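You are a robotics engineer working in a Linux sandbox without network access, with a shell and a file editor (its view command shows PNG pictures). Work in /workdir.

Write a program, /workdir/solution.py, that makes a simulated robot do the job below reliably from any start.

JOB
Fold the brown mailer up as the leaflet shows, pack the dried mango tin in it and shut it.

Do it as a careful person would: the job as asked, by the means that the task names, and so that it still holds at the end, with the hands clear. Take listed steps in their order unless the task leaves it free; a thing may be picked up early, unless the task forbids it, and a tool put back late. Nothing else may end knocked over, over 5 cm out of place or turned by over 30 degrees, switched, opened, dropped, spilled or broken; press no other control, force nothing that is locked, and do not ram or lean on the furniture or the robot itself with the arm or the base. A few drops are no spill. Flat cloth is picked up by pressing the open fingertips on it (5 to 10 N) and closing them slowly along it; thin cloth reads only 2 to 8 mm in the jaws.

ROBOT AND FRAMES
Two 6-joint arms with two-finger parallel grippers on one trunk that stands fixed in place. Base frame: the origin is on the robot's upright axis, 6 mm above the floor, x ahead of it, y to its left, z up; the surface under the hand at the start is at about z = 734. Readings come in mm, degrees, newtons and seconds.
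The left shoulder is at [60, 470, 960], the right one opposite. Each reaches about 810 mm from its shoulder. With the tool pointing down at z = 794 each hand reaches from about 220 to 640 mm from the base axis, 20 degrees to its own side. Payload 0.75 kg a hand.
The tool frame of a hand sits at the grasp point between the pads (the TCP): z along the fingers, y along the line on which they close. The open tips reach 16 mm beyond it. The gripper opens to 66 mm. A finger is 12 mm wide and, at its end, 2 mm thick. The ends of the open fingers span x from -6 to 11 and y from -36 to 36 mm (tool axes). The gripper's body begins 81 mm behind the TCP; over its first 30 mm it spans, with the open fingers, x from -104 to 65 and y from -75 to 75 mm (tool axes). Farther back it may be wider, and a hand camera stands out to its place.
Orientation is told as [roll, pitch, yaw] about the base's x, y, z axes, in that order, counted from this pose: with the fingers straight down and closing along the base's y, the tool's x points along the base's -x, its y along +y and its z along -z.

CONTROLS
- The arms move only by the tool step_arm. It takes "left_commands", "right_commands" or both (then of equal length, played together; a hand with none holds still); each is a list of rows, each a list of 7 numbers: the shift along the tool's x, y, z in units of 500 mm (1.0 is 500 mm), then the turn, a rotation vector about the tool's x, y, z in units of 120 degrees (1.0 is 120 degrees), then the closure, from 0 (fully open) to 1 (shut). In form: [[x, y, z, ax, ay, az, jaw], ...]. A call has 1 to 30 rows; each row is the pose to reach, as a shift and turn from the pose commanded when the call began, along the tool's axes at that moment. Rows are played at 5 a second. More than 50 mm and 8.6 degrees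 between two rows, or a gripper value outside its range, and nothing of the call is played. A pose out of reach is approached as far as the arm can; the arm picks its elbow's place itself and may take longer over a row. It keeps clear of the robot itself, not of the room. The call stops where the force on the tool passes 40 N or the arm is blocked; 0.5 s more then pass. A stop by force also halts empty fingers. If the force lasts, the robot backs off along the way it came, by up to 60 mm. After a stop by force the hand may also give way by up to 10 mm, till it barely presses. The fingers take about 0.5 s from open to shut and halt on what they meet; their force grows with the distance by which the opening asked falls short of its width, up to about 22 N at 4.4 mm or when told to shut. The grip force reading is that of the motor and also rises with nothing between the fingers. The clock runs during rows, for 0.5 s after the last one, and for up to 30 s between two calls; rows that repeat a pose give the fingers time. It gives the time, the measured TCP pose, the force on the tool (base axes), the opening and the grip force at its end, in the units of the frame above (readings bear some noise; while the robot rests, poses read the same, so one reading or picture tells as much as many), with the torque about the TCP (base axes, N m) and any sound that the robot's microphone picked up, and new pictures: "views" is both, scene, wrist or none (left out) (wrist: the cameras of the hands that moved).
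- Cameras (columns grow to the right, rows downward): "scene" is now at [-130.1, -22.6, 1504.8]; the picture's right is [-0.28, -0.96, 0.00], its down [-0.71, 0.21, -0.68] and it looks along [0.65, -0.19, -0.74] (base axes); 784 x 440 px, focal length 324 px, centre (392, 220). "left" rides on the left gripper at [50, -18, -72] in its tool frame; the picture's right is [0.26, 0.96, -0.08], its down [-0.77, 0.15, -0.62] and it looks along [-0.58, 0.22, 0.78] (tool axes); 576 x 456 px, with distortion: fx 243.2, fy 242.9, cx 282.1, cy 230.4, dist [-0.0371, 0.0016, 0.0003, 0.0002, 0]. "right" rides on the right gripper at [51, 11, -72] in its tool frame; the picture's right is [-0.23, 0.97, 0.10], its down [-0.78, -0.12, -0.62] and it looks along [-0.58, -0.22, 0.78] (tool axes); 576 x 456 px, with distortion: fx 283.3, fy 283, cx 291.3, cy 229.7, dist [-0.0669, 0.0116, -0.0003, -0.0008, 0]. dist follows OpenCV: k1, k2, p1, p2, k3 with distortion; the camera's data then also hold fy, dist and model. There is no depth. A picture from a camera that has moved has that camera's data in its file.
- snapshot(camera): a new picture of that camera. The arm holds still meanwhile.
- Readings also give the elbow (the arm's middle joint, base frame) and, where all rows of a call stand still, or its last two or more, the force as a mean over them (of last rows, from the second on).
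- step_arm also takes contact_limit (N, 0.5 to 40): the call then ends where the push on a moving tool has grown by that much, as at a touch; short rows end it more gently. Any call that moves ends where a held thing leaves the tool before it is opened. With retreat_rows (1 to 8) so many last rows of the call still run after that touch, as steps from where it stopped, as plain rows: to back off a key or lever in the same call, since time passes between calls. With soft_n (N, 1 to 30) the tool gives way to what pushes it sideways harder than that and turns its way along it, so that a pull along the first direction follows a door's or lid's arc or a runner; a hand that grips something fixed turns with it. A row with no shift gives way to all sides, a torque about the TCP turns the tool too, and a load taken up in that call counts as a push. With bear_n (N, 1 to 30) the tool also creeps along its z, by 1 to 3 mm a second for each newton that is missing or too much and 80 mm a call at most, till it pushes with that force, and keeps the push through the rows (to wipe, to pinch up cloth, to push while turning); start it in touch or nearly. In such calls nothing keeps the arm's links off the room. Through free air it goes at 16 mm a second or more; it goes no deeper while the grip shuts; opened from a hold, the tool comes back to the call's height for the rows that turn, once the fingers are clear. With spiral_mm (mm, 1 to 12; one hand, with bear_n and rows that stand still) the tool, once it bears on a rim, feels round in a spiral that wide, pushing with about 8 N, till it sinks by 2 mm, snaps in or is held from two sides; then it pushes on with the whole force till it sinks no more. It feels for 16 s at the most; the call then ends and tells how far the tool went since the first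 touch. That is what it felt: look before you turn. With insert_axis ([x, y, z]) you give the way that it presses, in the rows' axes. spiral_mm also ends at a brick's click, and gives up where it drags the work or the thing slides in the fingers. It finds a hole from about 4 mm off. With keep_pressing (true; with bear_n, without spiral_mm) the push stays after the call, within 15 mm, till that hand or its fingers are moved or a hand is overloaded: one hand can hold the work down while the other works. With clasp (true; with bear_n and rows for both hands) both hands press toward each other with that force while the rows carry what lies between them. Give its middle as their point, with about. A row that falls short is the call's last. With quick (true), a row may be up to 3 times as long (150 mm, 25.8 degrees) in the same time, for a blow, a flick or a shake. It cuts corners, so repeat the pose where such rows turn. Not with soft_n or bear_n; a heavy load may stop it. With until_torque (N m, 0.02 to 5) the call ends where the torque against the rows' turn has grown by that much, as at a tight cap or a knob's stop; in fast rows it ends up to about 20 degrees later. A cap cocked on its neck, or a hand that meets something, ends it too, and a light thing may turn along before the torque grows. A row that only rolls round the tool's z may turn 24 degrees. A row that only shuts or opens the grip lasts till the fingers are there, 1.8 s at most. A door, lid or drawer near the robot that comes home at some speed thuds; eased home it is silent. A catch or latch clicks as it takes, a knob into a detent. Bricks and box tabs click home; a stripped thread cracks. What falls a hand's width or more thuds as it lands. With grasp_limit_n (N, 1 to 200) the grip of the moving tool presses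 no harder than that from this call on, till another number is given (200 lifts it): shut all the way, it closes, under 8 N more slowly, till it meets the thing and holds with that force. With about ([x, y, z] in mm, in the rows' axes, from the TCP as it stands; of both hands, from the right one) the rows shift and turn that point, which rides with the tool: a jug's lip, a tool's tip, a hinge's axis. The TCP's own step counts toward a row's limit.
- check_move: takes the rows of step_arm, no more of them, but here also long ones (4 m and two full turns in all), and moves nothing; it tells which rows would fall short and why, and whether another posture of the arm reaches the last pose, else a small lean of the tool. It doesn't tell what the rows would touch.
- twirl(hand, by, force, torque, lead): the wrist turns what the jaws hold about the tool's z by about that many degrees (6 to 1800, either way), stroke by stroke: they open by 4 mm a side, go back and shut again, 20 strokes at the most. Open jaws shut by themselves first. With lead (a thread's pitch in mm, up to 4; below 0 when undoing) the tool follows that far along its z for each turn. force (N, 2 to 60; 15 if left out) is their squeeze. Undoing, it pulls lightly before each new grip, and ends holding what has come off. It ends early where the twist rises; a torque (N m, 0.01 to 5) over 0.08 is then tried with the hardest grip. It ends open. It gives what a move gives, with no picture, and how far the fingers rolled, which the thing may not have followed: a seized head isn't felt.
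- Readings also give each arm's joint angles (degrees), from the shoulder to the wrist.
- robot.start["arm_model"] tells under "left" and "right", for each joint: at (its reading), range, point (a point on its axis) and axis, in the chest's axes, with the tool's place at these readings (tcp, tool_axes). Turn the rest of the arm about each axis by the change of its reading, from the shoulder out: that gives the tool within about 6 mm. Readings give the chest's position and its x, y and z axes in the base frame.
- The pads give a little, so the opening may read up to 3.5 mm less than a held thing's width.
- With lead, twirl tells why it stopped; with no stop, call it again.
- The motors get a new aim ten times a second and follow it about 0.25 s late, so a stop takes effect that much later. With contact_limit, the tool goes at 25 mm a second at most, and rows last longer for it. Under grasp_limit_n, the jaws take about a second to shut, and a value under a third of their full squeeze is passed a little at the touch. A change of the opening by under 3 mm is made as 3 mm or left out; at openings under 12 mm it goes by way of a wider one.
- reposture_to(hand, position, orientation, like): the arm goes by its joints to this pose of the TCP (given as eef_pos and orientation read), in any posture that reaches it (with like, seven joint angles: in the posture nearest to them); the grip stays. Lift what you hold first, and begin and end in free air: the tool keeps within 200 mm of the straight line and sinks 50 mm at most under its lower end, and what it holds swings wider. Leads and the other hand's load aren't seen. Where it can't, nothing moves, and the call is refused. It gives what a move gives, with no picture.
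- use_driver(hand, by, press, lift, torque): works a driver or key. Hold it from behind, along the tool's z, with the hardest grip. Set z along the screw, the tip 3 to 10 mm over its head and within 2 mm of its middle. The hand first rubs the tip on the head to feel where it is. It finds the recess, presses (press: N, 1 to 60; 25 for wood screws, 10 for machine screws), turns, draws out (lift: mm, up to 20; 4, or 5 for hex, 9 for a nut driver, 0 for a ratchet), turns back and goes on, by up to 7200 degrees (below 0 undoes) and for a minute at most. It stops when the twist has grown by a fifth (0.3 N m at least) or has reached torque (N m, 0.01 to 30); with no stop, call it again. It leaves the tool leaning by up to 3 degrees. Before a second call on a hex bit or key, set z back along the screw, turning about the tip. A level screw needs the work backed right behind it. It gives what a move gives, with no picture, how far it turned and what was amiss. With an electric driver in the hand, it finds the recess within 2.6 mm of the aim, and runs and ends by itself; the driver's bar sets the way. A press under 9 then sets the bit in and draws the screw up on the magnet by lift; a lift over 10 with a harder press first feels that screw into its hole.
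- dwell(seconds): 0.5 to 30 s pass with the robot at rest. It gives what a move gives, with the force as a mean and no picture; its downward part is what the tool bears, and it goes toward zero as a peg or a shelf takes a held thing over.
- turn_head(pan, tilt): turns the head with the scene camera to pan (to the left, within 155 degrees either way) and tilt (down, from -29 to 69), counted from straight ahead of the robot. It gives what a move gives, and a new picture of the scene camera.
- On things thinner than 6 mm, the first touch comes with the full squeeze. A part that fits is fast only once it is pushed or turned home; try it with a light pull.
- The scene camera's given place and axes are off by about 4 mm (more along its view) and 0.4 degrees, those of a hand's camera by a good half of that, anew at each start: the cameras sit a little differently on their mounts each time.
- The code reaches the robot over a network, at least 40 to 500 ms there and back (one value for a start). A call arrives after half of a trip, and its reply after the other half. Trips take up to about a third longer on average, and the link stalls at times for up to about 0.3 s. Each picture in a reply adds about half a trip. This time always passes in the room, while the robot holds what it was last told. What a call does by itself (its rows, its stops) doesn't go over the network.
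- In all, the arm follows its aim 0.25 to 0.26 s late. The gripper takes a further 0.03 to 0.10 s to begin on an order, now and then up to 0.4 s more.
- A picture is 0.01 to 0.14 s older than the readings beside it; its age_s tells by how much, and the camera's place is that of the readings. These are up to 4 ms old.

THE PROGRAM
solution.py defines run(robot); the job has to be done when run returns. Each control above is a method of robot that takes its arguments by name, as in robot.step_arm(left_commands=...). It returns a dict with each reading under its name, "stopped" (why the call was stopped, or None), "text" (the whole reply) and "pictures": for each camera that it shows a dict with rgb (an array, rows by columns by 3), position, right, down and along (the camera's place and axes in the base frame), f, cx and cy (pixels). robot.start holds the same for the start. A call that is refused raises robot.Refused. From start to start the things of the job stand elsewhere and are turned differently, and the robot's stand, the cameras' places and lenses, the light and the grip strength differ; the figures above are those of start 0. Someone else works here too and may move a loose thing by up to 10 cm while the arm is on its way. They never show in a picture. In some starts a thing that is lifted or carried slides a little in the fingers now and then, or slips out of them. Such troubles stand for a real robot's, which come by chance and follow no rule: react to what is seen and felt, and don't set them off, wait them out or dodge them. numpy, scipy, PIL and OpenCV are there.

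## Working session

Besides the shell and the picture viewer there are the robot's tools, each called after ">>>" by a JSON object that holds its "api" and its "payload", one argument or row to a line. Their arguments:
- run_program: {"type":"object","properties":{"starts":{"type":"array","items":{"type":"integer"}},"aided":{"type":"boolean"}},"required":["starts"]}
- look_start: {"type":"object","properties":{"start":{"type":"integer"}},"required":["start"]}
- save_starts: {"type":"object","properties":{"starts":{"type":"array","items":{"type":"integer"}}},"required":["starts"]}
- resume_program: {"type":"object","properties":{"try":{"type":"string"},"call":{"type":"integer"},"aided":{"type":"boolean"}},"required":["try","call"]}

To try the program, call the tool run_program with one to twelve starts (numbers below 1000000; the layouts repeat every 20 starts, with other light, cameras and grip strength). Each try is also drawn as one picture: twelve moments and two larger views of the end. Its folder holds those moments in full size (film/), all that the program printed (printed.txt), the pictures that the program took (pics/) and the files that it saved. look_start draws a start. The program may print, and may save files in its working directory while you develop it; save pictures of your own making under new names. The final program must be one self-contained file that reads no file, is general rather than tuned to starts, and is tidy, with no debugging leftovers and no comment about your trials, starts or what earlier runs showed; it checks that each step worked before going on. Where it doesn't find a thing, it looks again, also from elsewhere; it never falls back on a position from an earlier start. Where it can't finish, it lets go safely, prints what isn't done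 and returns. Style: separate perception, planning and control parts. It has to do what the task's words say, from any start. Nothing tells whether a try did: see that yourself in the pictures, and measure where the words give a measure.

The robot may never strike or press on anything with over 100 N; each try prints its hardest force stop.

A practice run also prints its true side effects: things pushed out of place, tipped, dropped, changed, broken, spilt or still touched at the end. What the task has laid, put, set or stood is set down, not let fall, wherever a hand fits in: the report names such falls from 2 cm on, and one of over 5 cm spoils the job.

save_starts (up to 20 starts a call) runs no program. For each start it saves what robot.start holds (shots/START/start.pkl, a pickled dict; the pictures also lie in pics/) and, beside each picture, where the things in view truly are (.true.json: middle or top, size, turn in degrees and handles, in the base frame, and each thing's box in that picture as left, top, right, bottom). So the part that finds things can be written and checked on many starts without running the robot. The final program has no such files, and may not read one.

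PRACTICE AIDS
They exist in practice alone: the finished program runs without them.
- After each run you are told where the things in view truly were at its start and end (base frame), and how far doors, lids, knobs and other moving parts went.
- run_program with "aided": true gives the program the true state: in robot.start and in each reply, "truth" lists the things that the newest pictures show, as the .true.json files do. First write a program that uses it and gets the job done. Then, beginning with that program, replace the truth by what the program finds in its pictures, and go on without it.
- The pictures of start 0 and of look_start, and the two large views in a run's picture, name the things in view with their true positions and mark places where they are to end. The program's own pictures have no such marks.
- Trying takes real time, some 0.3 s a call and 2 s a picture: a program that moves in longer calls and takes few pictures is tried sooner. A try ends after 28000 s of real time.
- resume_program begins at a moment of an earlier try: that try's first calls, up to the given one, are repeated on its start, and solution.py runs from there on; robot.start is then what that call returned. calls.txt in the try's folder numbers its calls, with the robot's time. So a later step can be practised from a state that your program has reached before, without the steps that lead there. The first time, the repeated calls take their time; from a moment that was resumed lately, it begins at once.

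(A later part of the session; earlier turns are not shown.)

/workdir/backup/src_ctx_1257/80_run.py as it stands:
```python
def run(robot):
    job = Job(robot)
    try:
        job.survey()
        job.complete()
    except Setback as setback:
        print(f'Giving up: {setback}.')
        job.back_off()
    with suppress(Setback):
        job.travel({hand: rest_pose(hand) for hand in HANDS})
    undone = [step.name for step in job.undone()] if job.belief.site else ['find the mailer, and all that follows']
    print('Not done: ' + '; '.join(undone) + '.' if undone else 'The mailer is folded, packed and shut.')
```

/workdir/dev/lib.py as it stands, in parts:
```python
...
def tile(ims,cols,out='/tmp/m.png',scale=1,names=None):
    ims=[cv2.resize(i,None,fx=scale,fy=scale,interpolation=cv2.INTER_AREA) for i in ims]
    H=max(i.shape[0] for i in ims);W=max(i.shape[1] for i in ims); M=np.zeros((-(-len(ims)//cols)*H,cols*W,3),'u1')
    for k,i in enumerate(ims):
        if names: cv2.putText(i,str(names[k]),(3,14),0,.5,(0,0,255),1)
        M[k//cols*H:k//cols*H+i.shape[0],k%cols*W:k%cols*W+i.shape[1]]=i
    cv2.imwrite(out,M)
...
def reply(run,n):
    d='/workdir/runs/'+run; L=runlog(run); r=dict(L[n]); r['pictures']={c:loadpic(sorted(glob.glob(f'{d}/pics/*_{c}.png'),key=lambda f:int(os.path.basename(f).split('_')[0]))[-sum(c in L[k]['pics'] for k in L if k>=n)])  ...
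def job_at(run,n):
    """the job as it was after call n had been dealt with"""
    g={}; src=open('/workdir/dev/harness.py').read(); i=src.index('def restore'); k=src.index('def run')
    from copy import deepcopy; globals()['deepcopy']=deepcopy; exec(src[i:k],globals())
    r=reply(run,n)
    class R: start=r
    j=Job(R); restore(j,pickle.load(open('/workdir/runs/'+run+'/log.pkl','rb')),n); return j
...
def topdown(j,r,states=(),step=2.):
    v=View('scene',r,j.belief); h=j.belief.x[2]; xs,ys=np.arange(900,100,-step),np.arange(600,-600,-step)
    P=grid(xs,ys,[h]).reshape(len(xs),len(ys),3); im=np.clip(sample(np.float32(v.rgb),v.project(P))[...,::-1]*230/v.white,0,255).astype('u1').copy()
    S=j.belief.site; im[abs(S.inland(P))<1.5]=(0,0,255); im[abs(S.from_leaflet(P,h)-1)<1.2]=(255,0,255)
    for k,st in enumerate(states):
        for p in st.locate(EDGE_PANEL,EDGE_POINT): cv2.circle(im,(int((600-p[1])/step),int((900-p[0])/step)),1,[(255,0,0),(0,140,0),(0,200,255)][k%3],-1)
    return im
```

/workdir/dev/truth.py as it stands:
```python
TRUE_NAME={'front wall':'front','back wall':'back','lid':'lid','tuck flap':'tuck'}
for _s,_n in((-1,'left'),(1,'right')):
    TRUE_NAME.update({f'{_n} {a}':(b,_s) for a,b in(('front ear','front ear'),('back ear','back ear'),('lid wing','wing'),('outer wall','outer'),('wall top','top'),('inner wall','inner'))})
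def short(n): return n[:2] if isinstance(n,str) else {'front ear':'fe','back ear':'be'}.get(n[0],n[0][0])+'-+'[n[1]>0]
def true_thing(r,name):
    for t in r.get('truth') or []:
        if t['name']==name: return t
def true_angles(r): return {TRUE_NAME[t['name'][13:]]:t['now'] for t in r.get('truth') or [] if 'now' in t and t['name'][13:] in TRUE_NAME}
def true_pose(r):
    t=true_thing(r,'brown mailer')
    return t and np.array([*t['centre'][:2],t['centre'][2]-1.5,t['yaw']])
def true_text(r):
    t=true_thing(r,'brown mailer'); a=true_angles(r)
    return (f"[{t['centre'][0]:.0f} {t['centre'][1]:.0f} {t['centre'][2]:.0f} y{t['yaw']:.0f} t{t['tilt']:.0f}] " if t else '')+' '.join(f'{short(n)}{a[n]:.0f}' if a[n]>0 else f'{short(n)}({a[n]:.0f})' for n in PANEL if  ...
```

```bash
cd /workdir && sed -n 330,600p src/70_job.py; cat src/80_run.py; cat dev/prise.py; python3 dev/prise.py 136_start1038 left 24 62
```

```text
            self.follow({hand: stroke}, stride=1.5, grasp_limit_n=10)
            self.follow({hand: stroke[-1:]}, pause=3, grasp_limit_n=6)
        self.arms.move({other: [free, away, shifted(away, 40 * SIDE[other] * Y)]}, stride=12)
        if not closed:
            raise Setback('the side wall does not close round its ears')
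        self.follow({hand: leave}, stride=10, grasp_limit_n=200)

    def seat_side(self, side):
        """Press a rolled side home; it counts as locked once its tabs have been heard to click."""
        hand = hand_at(self.mailer, side * X)
        path = seat_path(hand, side)
        self.approach({hand: path[0]})
        self.follow({hand: path}, stride=6, pause=6)
        self.lift_off([hand])
        if not self.arms.clicks:
            raise Setback('the tabs do not click into their slots')
        self.locked.add(side)

    # ---------------------------------------------------------------- the lid

    def fold_wing(self, side):
        """Bend a wing of the lid in, while the other hand holds the floor down and props the lid."""
        hand = hand_at(self.mailer, side * X)
        landing, holder = prop_path(OTHER[hand], -side)
        self.travel({hand: in_world(shifted(wing_path(hand, self.mailer, side)[0][0], 15 * side * X), self.mailer)})
        self.touch_down({OTHER[hand]: landing})
        self.follow({OTHER[hand]: [holder]}, twist=3)
        self.belief.expect({'lid': min(self.mailer['lid'], -20)}, 4.5)
        self.look()
        sweep, leave = wing_path(hand, self.mailer, side)
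        self.work(hand, sweep, holder, stride=5)
        self.work(hand, leave, holder, stride=12)
        self.follow({OTHER[hand]: [landing]}, twist=4)
        self.lift_off([OTHER[hand]], 65)

    def square_wing(self, side):
        """Bend a wing again that has sprung back too far; each time, a little less is asked of it."""
        hand = hand_at(self.mailer, side * X)
        pinch = corner_path(OTHER[hand], self.mailer, -side)
        self.approach({hand: shifted(wing_path(hand, self.mailer, side)[0][0], 15 * side * X), OTHER[hand]: pinch[0]})
        self.follow({OTHER[hand]: pinch}, stride=8, pause=2)
        for path, stride in zip(wing_path(hand, self.mailer, side), (5, 12)):
            self.work(hand, path, pinch[-1]._replace(push=-12 * Z), stride=stride)
        self.wing_goals[side] = min(self.wing_goals[side], WING_SQUARE) - 3
        self.follow({OTHER[hand]: pinch[::-1]}, stride=10)

    def shut_lid(self):
        """Bring the lid down with its tuck bent in, see that the tuck is on its way inside, and press the lid home."""
        def effort(hand):
            return self.plan.effort(hand, [in_world(pose, self.mailer) for pose in shutting_path(hand, self.mailer)])

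        hand = min(HANDS, key=effort)
        self.approach({hand: shutting_path(hand, self.mailer)[0]})
        path = shutting_path(hand, self.mailer)
        self.follow({hand: path[:-2]}, stride=4, twist=3)
        self.belief.loosen(4, 2)
        self.look({'lid': max(self.mailer['lid'], 45), 'tuck': 122})
        if self.mailer['lid'] < 30 or self.mailer['tuck'] < 100:
            self.wing_goals = {side: goal + 7 for side, goal in self.wing_goals.items()}
            raise Setback('the lid does not follow the fingers; a wing may be catching')
        self.follow({hand: path[-3:] + pressing_path(hand)}, stride=4, twist=3, pause=8)
        self.lift_off([hand], 40)

    # ---------------------------------------------------------------- the tin

    def holds_tin(self, hand):
        return self.arms.aim(hand).gap < 50 < self.arms.actual(hand).gap < 60

    def pick_tin(self, hand, flip, lean, goal):
        """Find the tin again from just above it, and take hold of it where it stands on the table."""
        place = self.belief.tin
        self.make_way(hand, [tin_grip(hand, spot, self.belief.x[2], lean) for spot in (place, goal)])
        self.travel({hand: shifted(tin_grip(hand, place + flip * Z, self.belief.x[2], lean), 60 * Z)})
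        for height in (54, 49, 44):
            self.eyes.locate_tin(self.arms.pictures())
            if self.belief.tin is None or norm(miss := tin_shift(place, self.belief.tin)) > 30:
                raise Setback('the tin has been moved')
            self.belief.tin = place = place + miss
            grip = tin_grip(hand, place + flip * Z, self.belief.x[2], lean)
            self.arms.move({hand: [shifted(grip, height * Z)]})
            if norm(miss) < 4:
                break
        self.grasp_tin(hand, grip)
        if place[0] < TIN_CLEAR_OF_DECK - 8:
            self.draw_tin_out(hand, shifted(self.arms.aim(hand), (TIN_CLEAR_OF_DECK - place[0]) * X))

    def grasp_tin(self, hand, grip):
        """Centre the open jaws just over the tin, which they clear by little; come down and shut them."""
        self.belief.tin, aim, across = None, grip, grip.R[:, 1]
        for height in (38, 36, 34, 32):
            self.arms.move({hand: [shifted(aim, -height * grip.R[:, 2])]}, stride=6)
            lag = (self.arms.actual(hand).p - grip.p) @ across
            aim = shifted(aim, -.8 * lag * across)
            if abs(lag) < 1.2:
                break
        self.arms.move({hand: [aim]}, stride=6)
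        if self.arms.actual(hand).p[2] > grip.p[2] + 8:
            raise Setback('a finger came down on the tin')
        self.arms.move({hand: [aim._replace(gap=0)]}, pause=2)
        if not self.holds_tin(hand):
            raise Setback('the tin is not in the fingers')

    def draw_tin_out(self, hand, pose):
        """Slide the tin from under the robot's deck before it is lifted; wag it if it sticks."""
        for force, wag in [(3, 0), (7, 8)] + [(9, -12), (9, 16)] * 5:
            self.arms.move({hand: [Pose(pose.p + wag * Y, about(Z, wag) @ pose.R, 0, force * (X - Z / 2))]}, stride=6)
            if self.arms.actual(hand).p[0] > pose.p[0] - 8:
                return
        raise Setback('the tin is stuck under the deck')

    def carry(self, hand, path, **options):
        self.follow({hand: path}, laden=True, **options)
        if not self.holds_tin(hand):
            raise Setback('the tin has slipped from the fingers')

    def set_tin_down(self, hand, pose):
        self.arms.move({hand: [pose._replace(push=-6 * Z)]}, stride=6)
        self.arms.move({hand: [pose._replace(gap=OPEN)]}, pause=2)
        self.arms.move({hand: [shifted(self.arms.aim(hand), 50 * Z)]}, stride=12)

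    def park_tin(self):
        """Stand the tin elsewhere if it would be in the way of the folding."""
        place = self.plan.parking([(self.crosswise, crosswise_trials)] + self.plan.lengthwise_stations())
        self.parked = place is None
        if self.parked:
            return
        _, hand, flip, lean = self.plan.tin_hold([self.belief.tin, place])
        self.pick_tin(hand, flip, lean, place)
        down = tin_grip(hand, place + flip * Z, self.belief.x[2], lean)._replace(gap=0)
        self.carry(hand, self.plan.detour(hand, shifted(self.arms.aim(hand), 16 * Z), shifted(down, 16 * Z)), stride=20)
        self.set_tin_down(hand, down)
        self.belief.tin, self.parked = place, True

    def pack_tin(self):
        tin, box = self.belief.tin, self.mailer.place
        (_, hand, flip, lean), way = min((self.plan.tin_hold([tin, box + way * Z]), way) for way in (0, 180))
        self.pick_tin(hand, flip, lean, box)
        held = shifted(self.arms.aim(hand), 16 * Z)
        path = packing_path(tray_grip(hand, self.mailer, way + flip, lean), np.sign(self.mailer.local(held.p)[0]))
        self.put_tin_in(hand, self.plan.detour(hand, held, in_world(path[0], self.mailer)) + path[1:2], path)

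    def put_tin_in(self, hand, way, path):
        """Carry the tin this way to above the tray and down the path; if that fails, set it down beside the tray."""
        try:
            self.carry(hand, way + path[2:3], stride=20)
            self.belief.tin_aloft = in_world(carried(path[2], path[-1]), self.mailer)
            self.look()
            self.carry(hand, path[2:], stride=8)
            if self.arms.actual(hand).p[2] > self.mailer.world(path[-1].p)[2] + 15:
                raise Setback('the tin does not go down into the tray')
        except Setback:
            if 50 < self.arms.actual(hand).gap < 60:
                inside = abs(self.mailer.local(self.arms.actual(hand).p)[0]) < 30
                self.carry(hand, path[2 * inside:0:-1] + path[1::-1], stride=12)
                self.set_tin_down(hand, shifted(self.arms.aim(hand), -16 * Z))
            raise
        finally:
            self.belief.tin_aloft = None
        self.follow({hand: [path[-1]._replace(gap=63, push=0 * Z)]}, pause=2)
        self.follow({hand: [pose._replace(gap=63) for pose in path[-2:0:-1]]}, stride=12)

    def straighten_tin(self):
        """Take the tin from where it has come to lie in or on the tray, and put it in properly."""
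        pose, self.belief.tin_at_tray = self.belief.tin_at_tray, None
        hand, grip = self.plan.packing_grip(pose)
        take = stray_grip(grip, pose)
        above = Pose(take.p - 50 * take.R[:, 2], about(X, 9) @ take.R, OPEN)
        self.make_way(hand, [in_world(take, self.mailer)])
        self.approach({hand: above})
        self.grasp_tin(hand, in_world(take, self.mailer))
        self.put_tin_in(hand, [Pose(take.p + 60 * Z, above.R, 0)], packing_path(grip, -SIDE[hand]))

    def nudge_tin(self):
        """Slide the tin off the wall while the other hand holds the tray."""
        pose, self.belief.tin_at_tray = self.belief.tin_at_tray, None
        side = 1 if pose[0] > 0 else -1
        hand = hand_at(self.mailer, side * X)
        clamp, path = clamp_path(OTHER[hand], self.mailer, -side)[:3], nudging_path(hand, pose)
        self.approach({hand: shifted(path[0], 45 * Z), OTHER[hand]: clamp[0]})
        self.follow({OTHER[hand]: clamp}, stride=8)
        self.follow({hand: [shifted(path[0], 0)] + path}, stride=5, pause=3)
        self.follow({hand: [shifted(path[1], 45 * Z)], OTHER[hand]: clamp[::-1]}, stride=10)

    # ---------------------------------------------------------------- the order of the steps

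    def blank_lies_straight(self):
        present, best = (self.plan.cramp(state, crosswise_trials(state), NO_POINTS)
                         for state in (self.mailer, self.crosswise))
        miss = remoteness(self.mailer, self.crosswise)
        return miss < 1 or miss < 25 and present < best + (120 if lid_height(self.mailer) > 10 else 15)

    def wall_steps(self):
        mailer = self.mailer
        if mailer['front'] < 40 and not self.blank_lies_straight():
            yield Step('lay the blank straight', self.drag_blank)
        if mailer['tuck'] < 30 and mailer['back'] < 30:
            if lid_height(mailer) < LID_CLEAR:
                action = self.bend_lid if self.plan.overhang(mailer) > 0 else self.prise_lid
                yield Step('get the lid off the table', action, LID_UP)
            yield Step('crease the tuck', self.crease_tuck, {'tuck': 65})
        elif lid_height(mailer) < 11:
            yield Step('bend the lid up', self.bend_lid, LID_UP)
        yield Step('raise the front and back walls', self.raise_walls, WALLS_UP)

    def side_steps(self, side):
        name, panels = called('side', side), [('outer', side), ('top', side), ('inner', side)]
        loose, rolled = dict(zip(panels, (12, 6, 6))), dict.fromkeys(['back'] + panels, 90)
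        trials = partial(side_trials, side)
        if self.mailer['outer', side] < 5:
            yield Step(f'get {name} off the table', partial(self.loosen_side, side), loose, trials)
        if self.mailer['outer', side] < 80:
            yield Step(f'roll {name} over', partial(self.roll_side, side), rolled, trials)
        yield Step(f'press {name} home', partial(self.seat_side, side))

    def wing_steps(self, side):
        name, wing, trials = called('wing', side), ('wing', side), partial(wing_trials, side)
        lid, empty = self.mailer['lid'], self.belief.tin_at_tray is None
        if self.mailer[wing] < WING_CREASED and empty:
            yield Step(f'fold {name}', partial(self.fold_wing, side), {wing: 88}, trials)
        elif self.mailer[wing] < self.wing_goals[side] - (0 if empty else 5) and lid < 40:
            outcome = {'lid': min(lid, lid / 2 - 8), wing: 92}
            yield Step(f'bend {name} square', partial(self.square_wing, side), outcome, trials)

    def undone(self):
        """The steps that are still to do, in their order."""
        mailer, packed = self.mailer, self.belief.tin_at_tray
        faces_robot = abs(wrap(mailer.yaw + 90)) < 45
        if self.belief.tin is None and packed is None:
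            yield Step('find the tin', self.find_tin)
        if not self.parked:
            yield Step('put the tin aside', self.park_tin)
        if min(mailer['front'], mailer['back']) < (40 if faces_robot else 62):
            yield from self.wall_steps()
        if not faces_robot:
            yield Step('turn the tray to face the robot', self.turn_tray)
        for ear in EARS:
            if mailer[ear] < 68:
                yield Step(f'fold {called(*ear)} in', partial(self.fold_ear, ear), {ear: 88}, partial(ear_trials, ear))
        for side in sorted({-1, 1} - self.locked):
            yield from self.side_steps(side)
        if packed is not None and not lies_packed(packed):
            action = self.nudge_tin if lies_against_wall(packed) else self.straighten_tin
            yield Step('lay the tin straight in the tray', action)
        for side in (-1, 1):
            yield from self.wing_steps(side)
        if packed is None:
            yield Step('pack the tin', self.pack_tin, trials=packing_trials)
        if mailer['lid'] < 85:
            yield Step('shut the lid', self.shut_lid, {'lid': 91, 'tuck': 89}, lid_trials)

    def attempt(self, step):
        """Make room for a step if it needs it, try it, and look at the result."""
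        if step.trials and (goal := self.plan.roomier_station(step.trials)):
            self.attempt(Step(f'make room to {step.name}', partial(self.place_tray, goal)))
        before = self.mailer
        try:
            step.action()
        except Setback as setback:
            print(f'Trying to {step.name}: {setback}.')
            self.back_off()
        self.inspect(before, step.outcome)

    def complete(self):
        """Take the first step that is undone, again and again, till none is left or one will not succeed."""
        tries = Counter()
        while (step := next(self.undone(), None)) and tries[step.name] < ATTEMPTS:
            tries[step.name] += 1
            self.attempt(step)


def run(robot):
    job = Job(robot)
    try:
        job.survey()
        job.complete()
    except (Setback, robot.Refused, ValueError) as trouble:
        print(f'Giving up: {trouble}.')
        job.back_off()
    with suppress(Setback):
        job.rest()
    undone = [step.name for step in job.undone()] if job.crosswise else ['find the mailer, and all that follows']
    print('Not done: ' + '; '.join(undone) + '.' if undone else 'The mailer is folded, packed and shut.')
exec(open('/workdir/dev/lib.py').read())
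run,hand=sys.argv[1:3]; L=runlog(run)
class R0: pass
for n in range(int(sys.argv[3]),int(sys.argv[4])):
    r=L[n]; b=Belief(); b.__dict__.update(r['state'][0]); m=b.mailer
    p,R=b.true_pose(hand,read_joints(r,hand)); w=r[hand+'_width']; ch=Chain(hand,read_joints(r,hand))
    print(n,len(r['call'][1].get(hand+'_commands',[])),m.local(p+SIDE[hand]*R[:,1]*w/2).round(1),'z-axis',(R[:,2]@m.axes).round(2),'w',round(w),'F',(np.array(r[hand+'_wrist_force'])@m.axes).round(),'err',b.arm_error(hand,read_joints(r,hand)).round(1),true_text(r))
24 14 [ 31.5 253.1 175.3] z-axis [-0.11 -0.55 -0.83] w 66 F [ 5. -4. -2.] err [ 4.8  1.1  1.2 -0.4 -2.8 -0.9] [380 -55 751 y9 t0] 
25 1 [ 26.  245.7 172.4] z-axis [-0.14 -0.55 -0.83] w 66 F [ 5. -5. -1.] err [ 4.6  1.4 -1.  -0.4 -2.6 -1.2] [380 -55 751 y9 t0] 
26 16 [  0.  275.9  26.6] z-axis [-0.   -0.31 -0.95] w 66 F [ 1. -1.  3.] err [ 4.7  0.7  1.6 -0.5 -2.1 -1.9] [380 -55 751 y9 t0] 
27 1 [ -0.5 276.5  26.3] z-axis [-0.01 -0.3  -0.95] w 66 F [ 1. -1.  2.] err [ 3.9  1.   1.7 -0.4 -2.1 -1.9] [380 -55 751 y9 t0] 
28 4 [  0.3 275.9   1.2] z-axis [-0.   -0.31 -0.95] w 66 F [-5. 10. 22.] err [ 3.9  1.3  2.3 -0.3 -2.1 -1.8] [381 -53 750 y9 t0] 
29 6 [  0.1 275.6   1. ] z-axis [-0.   -0.3  -0.95] w 65 F [-0. -1.  9.] err [ 3.9  1.3  2.3 -0.3 -2.1 -1.8] [381 -54 750 y9 t0] 
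30 5 [  1.4 274.6   1.5] z-axis [-0.01 -0.29 -0.96] w 66 F [-1.  1.  5.] err [ 3.8  1.1  2.4 -0.3 -2.  -1.9] [381 -54 751 y9 t0] 
31 7 [  5.4 284.9  71.4] z-axis [ 0.01 -0.31 -0.95] w 66 F [ 2. -4. -4.] err [ 3.4  0.6  1.8 -0.4 -2.  -1.9] [381 -54 750 y9 t0] 
32 0 [  5.4 284.9  71.4] z-axis [ 0.01 -0.31 -0.95] w 66 F [ 2. -3. -4.] err [ 3.4  0.6  1.8 -0.4 -2.  -1.9] [381 -54 750 y9 t0] 
33 16 [ 36.  250.4 180.1] z-axis [-0.12 -0.55 -0.82] w 66 F [-1. -1. -4.] err [ 3.7  1.5 -0.5 -0.3 -2.5 -1.1] [381 -54 750 y9 t0] 
34 0 [ 35.6 250.5 180.1] z-axis [-0.13 -0.55 -0.82] w 66 F [-0. -0. -4.] err [ 3.7  1.5 -0.5 -0.3 -2.5 -1.1] [381 -54 750 y9 t0] 
35 1 [ 35.4 249.9 179.3] z-axis [-0.13 -0.55 -0.82] w 66 F [-2. -1. -4.] err [ 4.1  1.7 -1.5 -0.4 -2.5 -1.1] [381 -54 750 y9 t0] 
36 16 [  3.  274.6  32.5] z-axis [ 0.01 -0.32 -0.95] w 66 F [ 2. -0.  3.] err [ 3.8  1.1  1.5 -0.5 -2.1 -1.8] [381 -54 750 y9 t0] 
37 1 [  3.1 274.4  32.9] z-axis [ 0.01 -0.32 -0.95] w 66 F [ 2. -1.  3.] err [ 3.4  1.1  1.7 -0.3 -2.  -1.9] [381 -54 750 y9 t0] 
38 4 [  4.4 272.8   2.2] z-axis [ 0.02 -0.32 -0.95] w 66 F [ 1. -1.  2.] err [ 3.9  1.6  0.7 -0.2 -2.2 -1.9] [383 -51 750 y9 t0] 
39 6 [ -0.3 275.1   2.6] z-axis [ 0.   -0.31 -0.95] w 66 F [ 1. -0.  3.] err [ 3.8  1.5  0.6 -0.2 -2.2 -1.9] [384 -51 750 y9 t0] 
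40 5 [ -7.9 249.6   6.4] z-axis [ 0.   -0.33 -0.95] w 66 F [-3.  4.  2.] err [ 4.   1.1  0.6 -0.3 -2.2 -1.9] [384 -51 750 y9 t0] 
41 26 [ -8.3 196.6 142.8] z-axis [ 0.   -0.32 -0.95] w 66 F [-4.  6. -1.] err [ 3.6 -0.7 -1.  -0.9 -1.9 -2. ] [383 -51 750 y9 t0] 
42 10 [  4.1 280.3  30.6] z-axis [ 0.   -0.81 -0.58] w 66 F [ 1. -1.  3.] err [ 0.1  5.  -3.5  1.5 -2.2 -0.9] [383 -51 750 y9 t0] 
43 1 [  0.1 277.8  30.6] z-axis [ 0.   -0.81 -0.59] w 66 F [ 1. -1.  3.] err [-0.4  4.8 -4.   1.8 -1.8 -0.8] [383 -51 750 y9 t0] 
44 9 [  1.8 273.4  33.5] z-axis [ 0.01 -0.39 -0.92] w 66 F [-0. -0. -4.] err [ 3.7  2.   0.   0.2 -2.2 -1.5] [383 -51 750 y9 t0] 
45 1 [  3.1 272.3  34.3] z-axis [ 0.01 -0.39 -0.92] w 66 F [ 0.  1. -4.] err [ 3.5  1.8  0.5  0.1 -2.3 -1.6] [383 -51 750 y9 t0] 
46 4 [  2.7 273.7   1.9] z-axis [ 0.01 -0.39 -0.92] w 66 F [0. 0. 3.] err [ 3.7  2.6 -0.1  0.3 -2.3 -1.6] [383 -51 750 y9 t0] 
47 2 [  0.2 276.5   2.1] z-axis [ 0.01 -0.38 -0.93] w 66 F [ 1. -0.  2.] err [ 3.6  2.5 -0.1  0.3 -2.3 -1.6] [383 -51 750 y9 t0] 
48 5 [ -5.7 250.2   5.1] z-axis [ 0.   -0.39 -0.92] w 66 F [-4.  5.  2.] err [ 3.9  2.  -0.1  0.1 -2.3 -1.6] [383 -51 750 y9 t0] 
49 26 [-10.1 196.2 142.4] z-axis [-0.   -0.39 -0.92] w 66 F [-4.  5.  0.] err [ 3.4 -1.1 -1.2 -0.8 -2.  -1.8] [383 -51 750 y9 t0] 
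50 9 [  2.9 278.   30.2] z-axis [ 0.   -0.81 -0.58] w 66 F [ 1. -2.  2.] err [-0.6  4.8 -4.3  1.8 -1.9 -0.8] [383 -51 750 y9 t0] 
51 1 [  2.8 278.1  29.9] z-axis [ 0.   -0.81 -0.58] w 66 F [-0.  0.  3.] err [-0.5  4.8 -4.3  1.9 -1.8 -0.7] [383 -51 750 y9 t0] 
52 13 [  1.7 274.4  31.8] z-axis [ 0.01 -0.25 -0.97] w 66 F [ 1. -1.  2.] err [ 3.  -0.4  0.3 -0.5 -1.8 -1.9] [383 -51 750 y9 t0] 
53 1 [  1.6 274.4  31.6] z-axis [ 0.01 -0.25 -0.97] w 66 F [ 1. -0.  3.] err [ 2.8 -0.1  0.7 -0.5 -1.9 -2. ] [383 -51 750 y9 t0] 
54 4 [  1.7 275.    1. ] z-axis [ 0.01 -0.25 -0.97] w 66 F [ 1. -1.  2.] err [ 3.   0.2  1.2 -0.4 -1.9 -2. ] [383 -51 750 y9 t0] 
55 2 [ -1.1 277.2   1. ] z-axis [ 0.   -0.24 -0.97] w 66 F [ 0. -1. -0.] err [ 2.9  0.2  1.1 -0.4 -1.9 -2. ] [383 -51 750 y9 t0] 
56 5 [ -6.3 247.5   6. ] z-axis [ 0.01 -0.26 -0.96] w 66 F [-3.  4.  2.] err [ 3.  -0.2  0.9 -0.5 -1.9 -2. ] [383 -51 750 y9 t0] 
57 26 [-10.1 195.4 142.6] z-axis [-0.   -0.26 -0.97] w 66 F [-4.  5. -2.] err [ 2.5 -1.7 -1.1 -0.9 -1.6 -2.1] [383 -51 750 y9 t0] 
58 11 [  3.  277.8  29.5] z-axis [-0.   -0.81 -0.58] w 66 F [ 1. -1.  2.] err [-0.9  5.  -3.8  1.9 -1.9 -0.8] [383 -51 750 y9 t0] 
59 1 [  3.4 277.   29.6] z-axis [ 0.   -0.82 -0.58] w 66 F [ 1. -1.  2.] err [-0.8  4.8 -4.   1.9 -1.8 -0.7] [383 -51 750 y9 t0] 
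60 10 [  1.1 274.   33.6] z-axis [ 0.01 -0.36 -0.93] w 66 F [ 0. -0. -3.] err [ 3.4  1.3  0.5  0.  -2.2 -1.6] [383 -51 750 y9 t0] 
61 1 [  1.3 274.4  34.1] z-axis [ 0.01 -0.36 -0.93] w 66 F [-0.  1. -4.] err [ 3.1  1.   0.6 -0.  -2.2 -1.7] [383 -51 750 y9 t0] 
```

```bash
cd /workdir && cat dev/mk.sh; cat dev/full.py; cat dev/harness.py; cat runs/136_start1038/printed.txt | cut -c1-220 | head -70
```

```text
#!/bin/bash
# usage: mk.sh [run call] < experiment
cd /workdir/dev; (cat ../src/*.py truth.py harness.py; if [ -n "$1" ]; then echo "RESUME=('$1',$2)"; else echo RESUME=None; fi; cat -) > ../solution.py; python3 -c "exec(open('../solution.py').read())"
ATTEMPTS=8
def main(j):
    try:
        if not RESUME: j.survey()
        j.complete()
        print('\nSTEP END',[s.name for s in j.undone()])
    except Setback as e:
        print('\nSTEP END GIVING UP',e); traceback.print_exc(file=sys.stdout); j.back_off()
    j.travel({hand: rest_pose(hand) for hand in HANDS})
    j.robot.turn_head(pan=150,tilt=-25)
# ---------------- development harness (not part of the final program)
import pickle,os,sys,traceback,time
from copy import deepcopy
class Tap:
    verbose=False
    def __init__(s,robot,n=0): s._r=robot; s.start=robot.start; s.Refused=robot.Refused; s.n=n; s.log={}; s.keep(robot.start); s.job=None
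    def keep(s,r): s.last=r; s.log[s.n]={**{k:v for k,v in r.items() if k not in('pictures','arm_model')},'v2':1,'v3':1,'pics':list(r.get('pictures') or [])}
    def snap(s):
        j=s.job
        if j:
            b=dict(j.belief.__dict__); b['P']=b['P'].copy(); b['x']=b['x'].copy(); b['last_tip']=dict(b['last_tip']); b['site']=b['site'] and b['site'].__dict__; b['tin_aloft']=None
            s.log[s.n]['state']=(b,{h:deepcopy(d.__dict__) for h,d in j.arms.drives.items()},{k:(('M',v.state) if isinstance(v,Mailer) else ('V',deepcopy(v))) for k,v in j.__dict__.items() if k not in('robot','belief','arms','eyes','plan') and not callable(v)})
    def __getattr__(s,name):
        def f(**k):
            s.snap(); quiet=k.get('views')
            if Tap.verbose>=2 and name=='step_arm' and not quiet: k['views']='scene' if Tap.verbose==2 else 'both'
            r=getattr(s._r,name)(**k); s.n+=1; s.keep(r); s.log[s.n]['call']=(name,k)
            for l in r['text'].split('\n'):
                if any(w in l for w in('sound','heard','leant','out of reach','stopped','click')): print('   !',s.n,l[:170])
            if Tap.verbose and name=='step_arm' and not quiet:
                j=s.job; m=j.mailer
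                def one(h):
                    p,R=j.belief.true_pose(h,read_joints(r,h)); w=r[h+'_width']; I=lambda v:','.join(str(int(round(x))) for x in v)
                    e=(p-j.belief.true_pose(h,s.aims[h])[0])@m.axes if h in s.__dict__.get('aims',{}) else 0*p
                    return f"{h[0]}({I(m.local(p+SIDE[h]*R[:,1]*w/2))})e({I(e)})w{w:.0f} F({I(np.array(r[h+'_wrist_force'])@m.axes)})"
                note(*[one(h) for h in HANDS if h+'_commands' in k ])
            return r
        return f
TAP=None
_rows=Drive.rows
def _rw(self,steps):
    if TAP and len(steps): TAP.__dict__.setdefault('aims',{})[self.hand]=steps[-1][0]
    return _rows(self,steps)
Drive.rows=_rw
def note(*a):
    print(f"#{TAP.n} {TAP.last['time']:.0f}s",*a,'|',true_text(TAP.last))
def belief_text(m): return f"[{m.origin[0]:.0f} {m.origin[1]:.0f} {m.origin[2]+1.5:.0f} y{wrap(m.yaw):.0f}] "+' '.join(f'{short(n)}{m[n]:.0f}' if m[n]>0 else f'{short(n)}({m[n]:.0f})' for n in list(PANEL)[1:] if abs(m[n])>2)
_track=Eyes.track
def _tr(self,*a,**k):
    try: f=_track(self,*a,**k)
    except Setback as e: note('LOOK FAILED',e); raise
    note(f'look q{f.quality:.2f}',belief_text(self.belief.mailer)); return f
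Eyes.track=_tr
_att=Job.attempt
def _at(self,step):
    print(f'STEP #{TAP.n} {TAP.last["time"]:.0f}s {step.name}'); _att(self,step)
    m=self.mailer; a=true_angles(TAP.last)
    print('  =>',true_text(TAP.last) if a else belief_text(m),'WRONG '*any(abs(m[n]-a[n])>9 for n in a)+' '.join(f'{short(n)}{m[n]:.0f}' for n in a if abs(m[n]-a[n])>9))
Job.attempt=_at
def restore(j,log,n):
    b,_,o=log[n]['state']; d=log[n-(0 if 'v2' in log[n] else 1)]['state'][1]; j.belief.__dict__.update(deepcopy(b))
    if b['site']: j.belief.site=Site.__new__(Site); j.belief.site.__dict__.update(b['site'])
    for h in HANDS:
        j.arms.drives[h].__dict__.update(d[h])
        if 'v3' not in log[n]: dr=j.arms.drives[h]; dr.assume(dr.q+JOINT_SAG+JOINT_FRICTION*dr.sense+dr.load)
        if log[n]['stopped'] and 'v2' not in log[n]: j.arms.drives[h].anchor(log[n])
    for k,(t,v) in o.items(): setattr(j,k,Mailer(v) if t=='M' else v)
def run(robot):
    global TAP
    np.set_printoptions(suppress=True,precision=1,linewidth=200)
    TAP=Tap(robot,RESUME[1] if RESUME else 0)
    try:
        j=TAP.job=Job(TAP)
        if RESUME: restore(j,pickle.load(open(f'/workdir/runs/{RESUME[0]}/log.pkl','rb')),RESUME[1])
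        main(j)
    except Exception: print(''.join(l+'\n' for l in traceback.format_exc().split('\n')[4:] if '^^' not in l))
    TAP.snap(); pickle.dump(TAP.log,open('log.pkl','wb')); print(' '*2500)
STEP #5 9s put the tin aside
#17 50s look q0.89 [356 137 752 y52]  | [350 138 750 y52 t0] 
  => [350 138 750 y52 t0]  
STEP #17 50s lay the blank straight
#19 56s look q0.83 [355 138 751 y52]  | [350 138 750 y52 t0] 
#25 72s look q0.89 [383 -56 751 y9]  | [380 -55 751 y9 t0] 
  => [380 -55 751 y9 t0]  
STEP #25 72s get the lid off the table
#27 78s look q0.90 [383 -56 751 y9]  | [380 -55 751 y9 t0] 
   ! 30 stopped in row 5 (left hand): the force on the tool passed its limit at 41 N (the readings are from after the stop); the commanded pose is now the measured one
Trying to get the lid off the table: the move was stopped in row 5 (left hand): the force on the tool passed its limit at 41 N (the readings are from after the stop); the commanded pose is now the measured one.
#35 94s look q0.89 [384 -55 751 y9]  | [381 -54 750 y9 t0] 
  => [381 -54 750 y9 t0]  
STEP #35 94s get the lid off the table
#37 100s look q0.91 [383 -55 751 y9]  | [381 -54 750 y9 t0] 
#43 116s look q0.89 [386 -52 750 y9]  | [383 -51 750 y9 t0] 
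#45 121s look q0.90 [386 -52 750 y9]  | [383 -51 750 y9 t0] 
#51 135s look q0.91 [386 -52 750 y9]  | [383 -51 750 y9 t0] 
#53 141s look q0.89 [386 -52 750 y9]  | [383 -51 750 y9 t0] 
#59 155s look q0.91 [385 -52 750 y9]  | [383 -51 750 y9 t0] 
#61 161s look q0.89 [385 -52 750 y9]  | [383 -51 750 y9 t0] 
#67 175s look q0.91 [385 -52 750 y9]  | [383 -51 750 y9 t0] 
#70 184s look q0.89 [385 -52 750 y9]  | [383 -51 750 y9 t0] 
  => [383 -51 750 y9 t0]  
STEP #70 184s get the lid off the table
#72 191s look q0.89 [385 -52 750 y9]  | [383 -51 750 y9 t0] 
#78 206s look q0.90 [387 -49 750 y9]  | [386 -47 750 y9 t0] 
#80 211s look q0.89 [388 -49 750 y9]  | [386 -47 750 y9 t0] 
#86 225s look q0.90 [387 -49 750 y9]  | [386 -48 750 y9 t0] 
#88 231s look q0.90 [387 -49 750 y9]  | [386 -48 750 y9 t0] 
#94 246s look q0.90 [387 -49 750 y9]  | [386 -48 750 y9 t0] 
#96 251s look q0.90 [387 -49 750 y9]  | [386 -48 750 y9 t0] 
#102 265s look q0.89 [387 -49 750 y9]  | [386 -48 750 y9 t0] 
#105 274s look q0.89 [387 -50 750 y9]  | [385 -48 750 y9 t0] 
  => [385 -48 750 y9 t0]  
STEP #105 274s get the lid off the table
#107 281s look q0.89 [387 -50 750 y9]  | [385 -48 750 y9 t0] 
#113 296s look q0.91 [389 -46 750 y9]  | [388 -45 750 y9 t0] 
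#115 301s look q0.89 [389 -46 750 y9]  | [388 -45 750 y9 t0] 
#121 315s look q0.90 [389 -47 750 y9]  | [388 -45 750 y9 t0] 
#123 321s look q0.90 [389 -47 750 y9]  | [388 -45 750 y9 t0] 
#129 336s look q0.90 [389 -47 750 y9]  | [388 -45 750 y9 t0] 
#131 341s look q0.90 [389 -47 750 y9]  | [388 -45 750 y9 t0] 
#137 355s look q0.91 [389 -47 750 y9]  | [387 -45 750 y9 t0] 
#140 364s look q0.88 [389 -47 750 y9]  | [388 -45 750 y9 t0] 
  => [388 -45 750 y9 t0]  
STEP #140 364s get the lid off the table
#142 371s look q0.90 [389 -47 750 y9]  | [388 -45 750 y9 t0] 
#148 386s look q0.89 [391 -44 750 y9]  | [390 -42 750 y9 t0] 
#150 391s look q0.89 [391 -44 750 y9]  | [390 -42 750 y9 t0] 
#156 405s look q0.90 [391 -44 750 y9]  | [390 -42 750 y9 t0] 
#158 411s look q0.91 [391 -45 750 y9]  | [390 -42 750 y9 t0] 
#164 426s look q0.90 [391 -44 750 y9]  | [390 -42 750 y9 t0] 
#166 431s look q0.90 [391 -45 750 y9]  | [390 -42 750 y9 t0] 
#172 445s look q0.91 [391 -45 750 y9]  | [389 -42 750 y9 t0] 
#175 454s look q0.89 [391 -45 750 y9]  | [389 -43 751 y8 t0] 
  => [389 -43 751 y8 t0]  
STEP #175 454s get the lid off the table
#177 461s look q0.89 [391 -45 750 y9]  | [389 -43 751 y8 t0] 
#183 476s look q0.88 [393 -42 750 y8]  | [391 -40 750 y8 t0] 
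#185 481s look q0.88 [393 -42 750 y8]  | [391 -40 750 y8 t0] 
#191 495s look q0.89 [393 -42 750 y8]  | [391 -40 750 y8 t0] 
#193 501s look q0.88 [393 -42 750 y8]  | [391 -40 750 y8 t0] 
#199 516s look q0.90 [393 -42 750 y8]  | [391 -40 750 y8 t0] 
#201 521s look q0.89 [393 -42 750 y8]  | [391 -40 750 y8 t0] 
#207 536s look q0.89 [393 -42 750 y8]  | [391 -40 750 y8 t0] 
#210 544s look q0.87 [393 -42 750 y8]  | [391 -40 751 y8 t0] 
  => [391 -40 751 y8 t0]  
STEP #210 544s get the lid off the table
#212 551s look q0.88 [393 -42 750 y8]  | [391 -40 751 y8 t0] 
```

```bash
cd /workdir && cat dev/lib.py; ls runs/136_start1038 runs/136_start1038/pics | head -40
```

```text
# loads the sources for offline work
import glob,pickle,json,sys,os,time
for _f in sorted(glob.glob('/workdir/src/*.py')): exec(compile(open(_f).read(),_f,'exec'))
np.set_printoptions(suppress=True,precision=2,linewidth=200)
exec(open('/workdir/dev/truth.py').read())
def overlay(view,mailer,scale=1):
    im=np.clip(view.rgb[...,::-1]*230/view.white,0,255).astype('u1').copy(); e=Edges(view,mailer)
    im=cv2.resize(im,None,fx=scale,fy=scale,interpolation=cv2.INTER_CUBIC)
    for p,r in zip(e.pixels,e.rim): cv2.circle(im,tuple(np.round((p+.5)*scale-.5).astype(int)),1,(255,0,0) if r else (0,0,255),-1)
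    return im if view.name=='scene' else im[::-1,::-1].copy()
def tile(ims,cols,out='/tmp/m.png',scale=1,names=None):
    ims=[cv2.resize(i,None,fx=scale,fy=scale,interpolation=cv2.INTER_AREA) for i in ims]
    H=max(i.shape[0] for i in ims);W=max(i.shape[1] for i in ims); M=np.zeros((-(-len(ims)//cols)*H,cols*W,3),'u1')
    for k,i in enumerate(ims):
        if names: cv2.putText(i,str(names[k]),(3,14),0,.5,(0,0,255),1)
        M[k//cols*H:k//cols*H+i.shape[0],k%cols*W:k%cols*W+i.shape[1]]=i
    cv2.imwrite(out,M)
def shot(i):
    s=pickle.load(open(f'/workdir/shots/{i}/start.pkl','rb')); t=json.load(open(f'/workdir/shots/{i}/pics/000_scene.true.json'))
    s['truth']=t if isinstance(t,list) else t['things']; return s
def loadpic(f):
    p=json.load(open(f[:-4]+'.json')); p={k:(np.array(v) if isinstance(v,list) else v) for k,v in p.items()}
    p['rgb']=cv2.imread(f)[...,::-1].copy(); return p
@lru_cache(4)
def runlog(run): return pickle.load(open('/workdir/runs/'+run+'/log.pkl','rb'))
def reply(run,n):
    d='/workdir/runs/'+run; L=runlog(run); r=dict(L[n]); r['pictures']={c:loadpic(sorted(glob.glob(f'{d}/pics/*_{c}.png'),key=lambda f:int(os.path.basename(f).split('_')[0]))[-sum(c in L[k]['pics'] for k in L if k>=n)]) for c in r['pics']}; return r
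def job_at(run,n):
    """the job as it was after call n had been dealt with"""
    g={}; src=open('/workdir/dev/harness.py').read(); i=src.index('def restore'); k=src.index('def run')
    from copy import deepcopy; globals()['deepcopy']=deepcopy; exec(src[i:k],globals())
    r=reply(run,n)
    class R: start=r
    j=Job(R); restore(j,pickle.load(open('/workdir/runs/'+run+'/log.pkl','rb')),n); return j
exec(open('/workdir/dev/truth.py').read())
def clearance(hand,pose,mailer,skip=()):
    """nearest card to fingers and to body; pose in the mailer's frame"""
    own=mailer.unplaced(); k=np.r_[FACE_PANEL,EDGE_PANEL]; pts=own.locate(k,np.vstack([FACE_POINT,EDGE_POINT]))
    keep=~np.isin(k,[PANEL[n] for n in skip])&(pts[:,2]>6); k=k[keep]; q=(pts[keep]-pose.p)@pose.R; B=hand_boxes(hand,round(pose.gap)); out=''
    for name,b in (('fing',B[:8]),('body',B[8:])):
        d=box_distance(q,b); i=d.argmin(); out+=f' {name} {d[i]:.0f} {short(list(PANEL)[k[i]])}'
    return out
def topdown(j,r,states=(),step=2.):
    v=View('scene',r,j.belief); h=j.belief.x[2]; xs,ys=np.arange(900,100,-step),np.arange(600,-600,-step)
    P=grid(xs,ys,[h]).reshape(len(xs),len(ys),3); im=np.clip(sample(np.float32(v.rgb),v.project(P))[...,::-1]*230/v.white,0,255).astype('u1').copy()
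    S=j.belief.site; im[abs(S.inland(P))<1.5]=(0,0,255); im[abs(S.from_leaflet(P,h)-1)<1.2]=(255,0,255)
    for k,st in enumerate(states):
        for p in st.locate(EDGE_PANEL,EDGE_POINT): cv2.circle(im,(int((600-p[1])/step),int((900-p[0])/step)),1,[(255,0,0),(0,140,0),(0,200,255)][k%3],-1)
    return im
runs/136_start1038:
calls.txt
film
film.png
log.pkl
pics
printed.txt
solution.py

runs/136_start1038/pics:
000_left.json
000_left.png
000_right.json
000_right.png
000_scene.json
000_scene.png
002_left.json
002_left.png
002_right.json
002_right.png
002_scene.json
002_scene.png
004_scene.json
004_scene.png
005_left.json
005_left.png
005_right.json
005_right.png
005_scene.json
005_scene.png
008_left.json
008_left.png
008_right.json
008_right.png
008_scene.json
008_scene.png
021_left.json
021_left.png
021_right.json
021_right.png
```

```bash
cd /workdir && cat > /tmp/a.py <<'E'
exec(open('/workdir/dev/lib.py').read())
run='136_start1038'
r=reply(run,37); j=job_at(run,37)
ims=[r['pictures'][c]['rgb'][...,::-1].copy() for c in ('scene','left')]
ims.append(topdown(j,r,[j.mailer]))
tile(ims,2)
E
python3 /tmp/a.py
```

```text
(no output)
```

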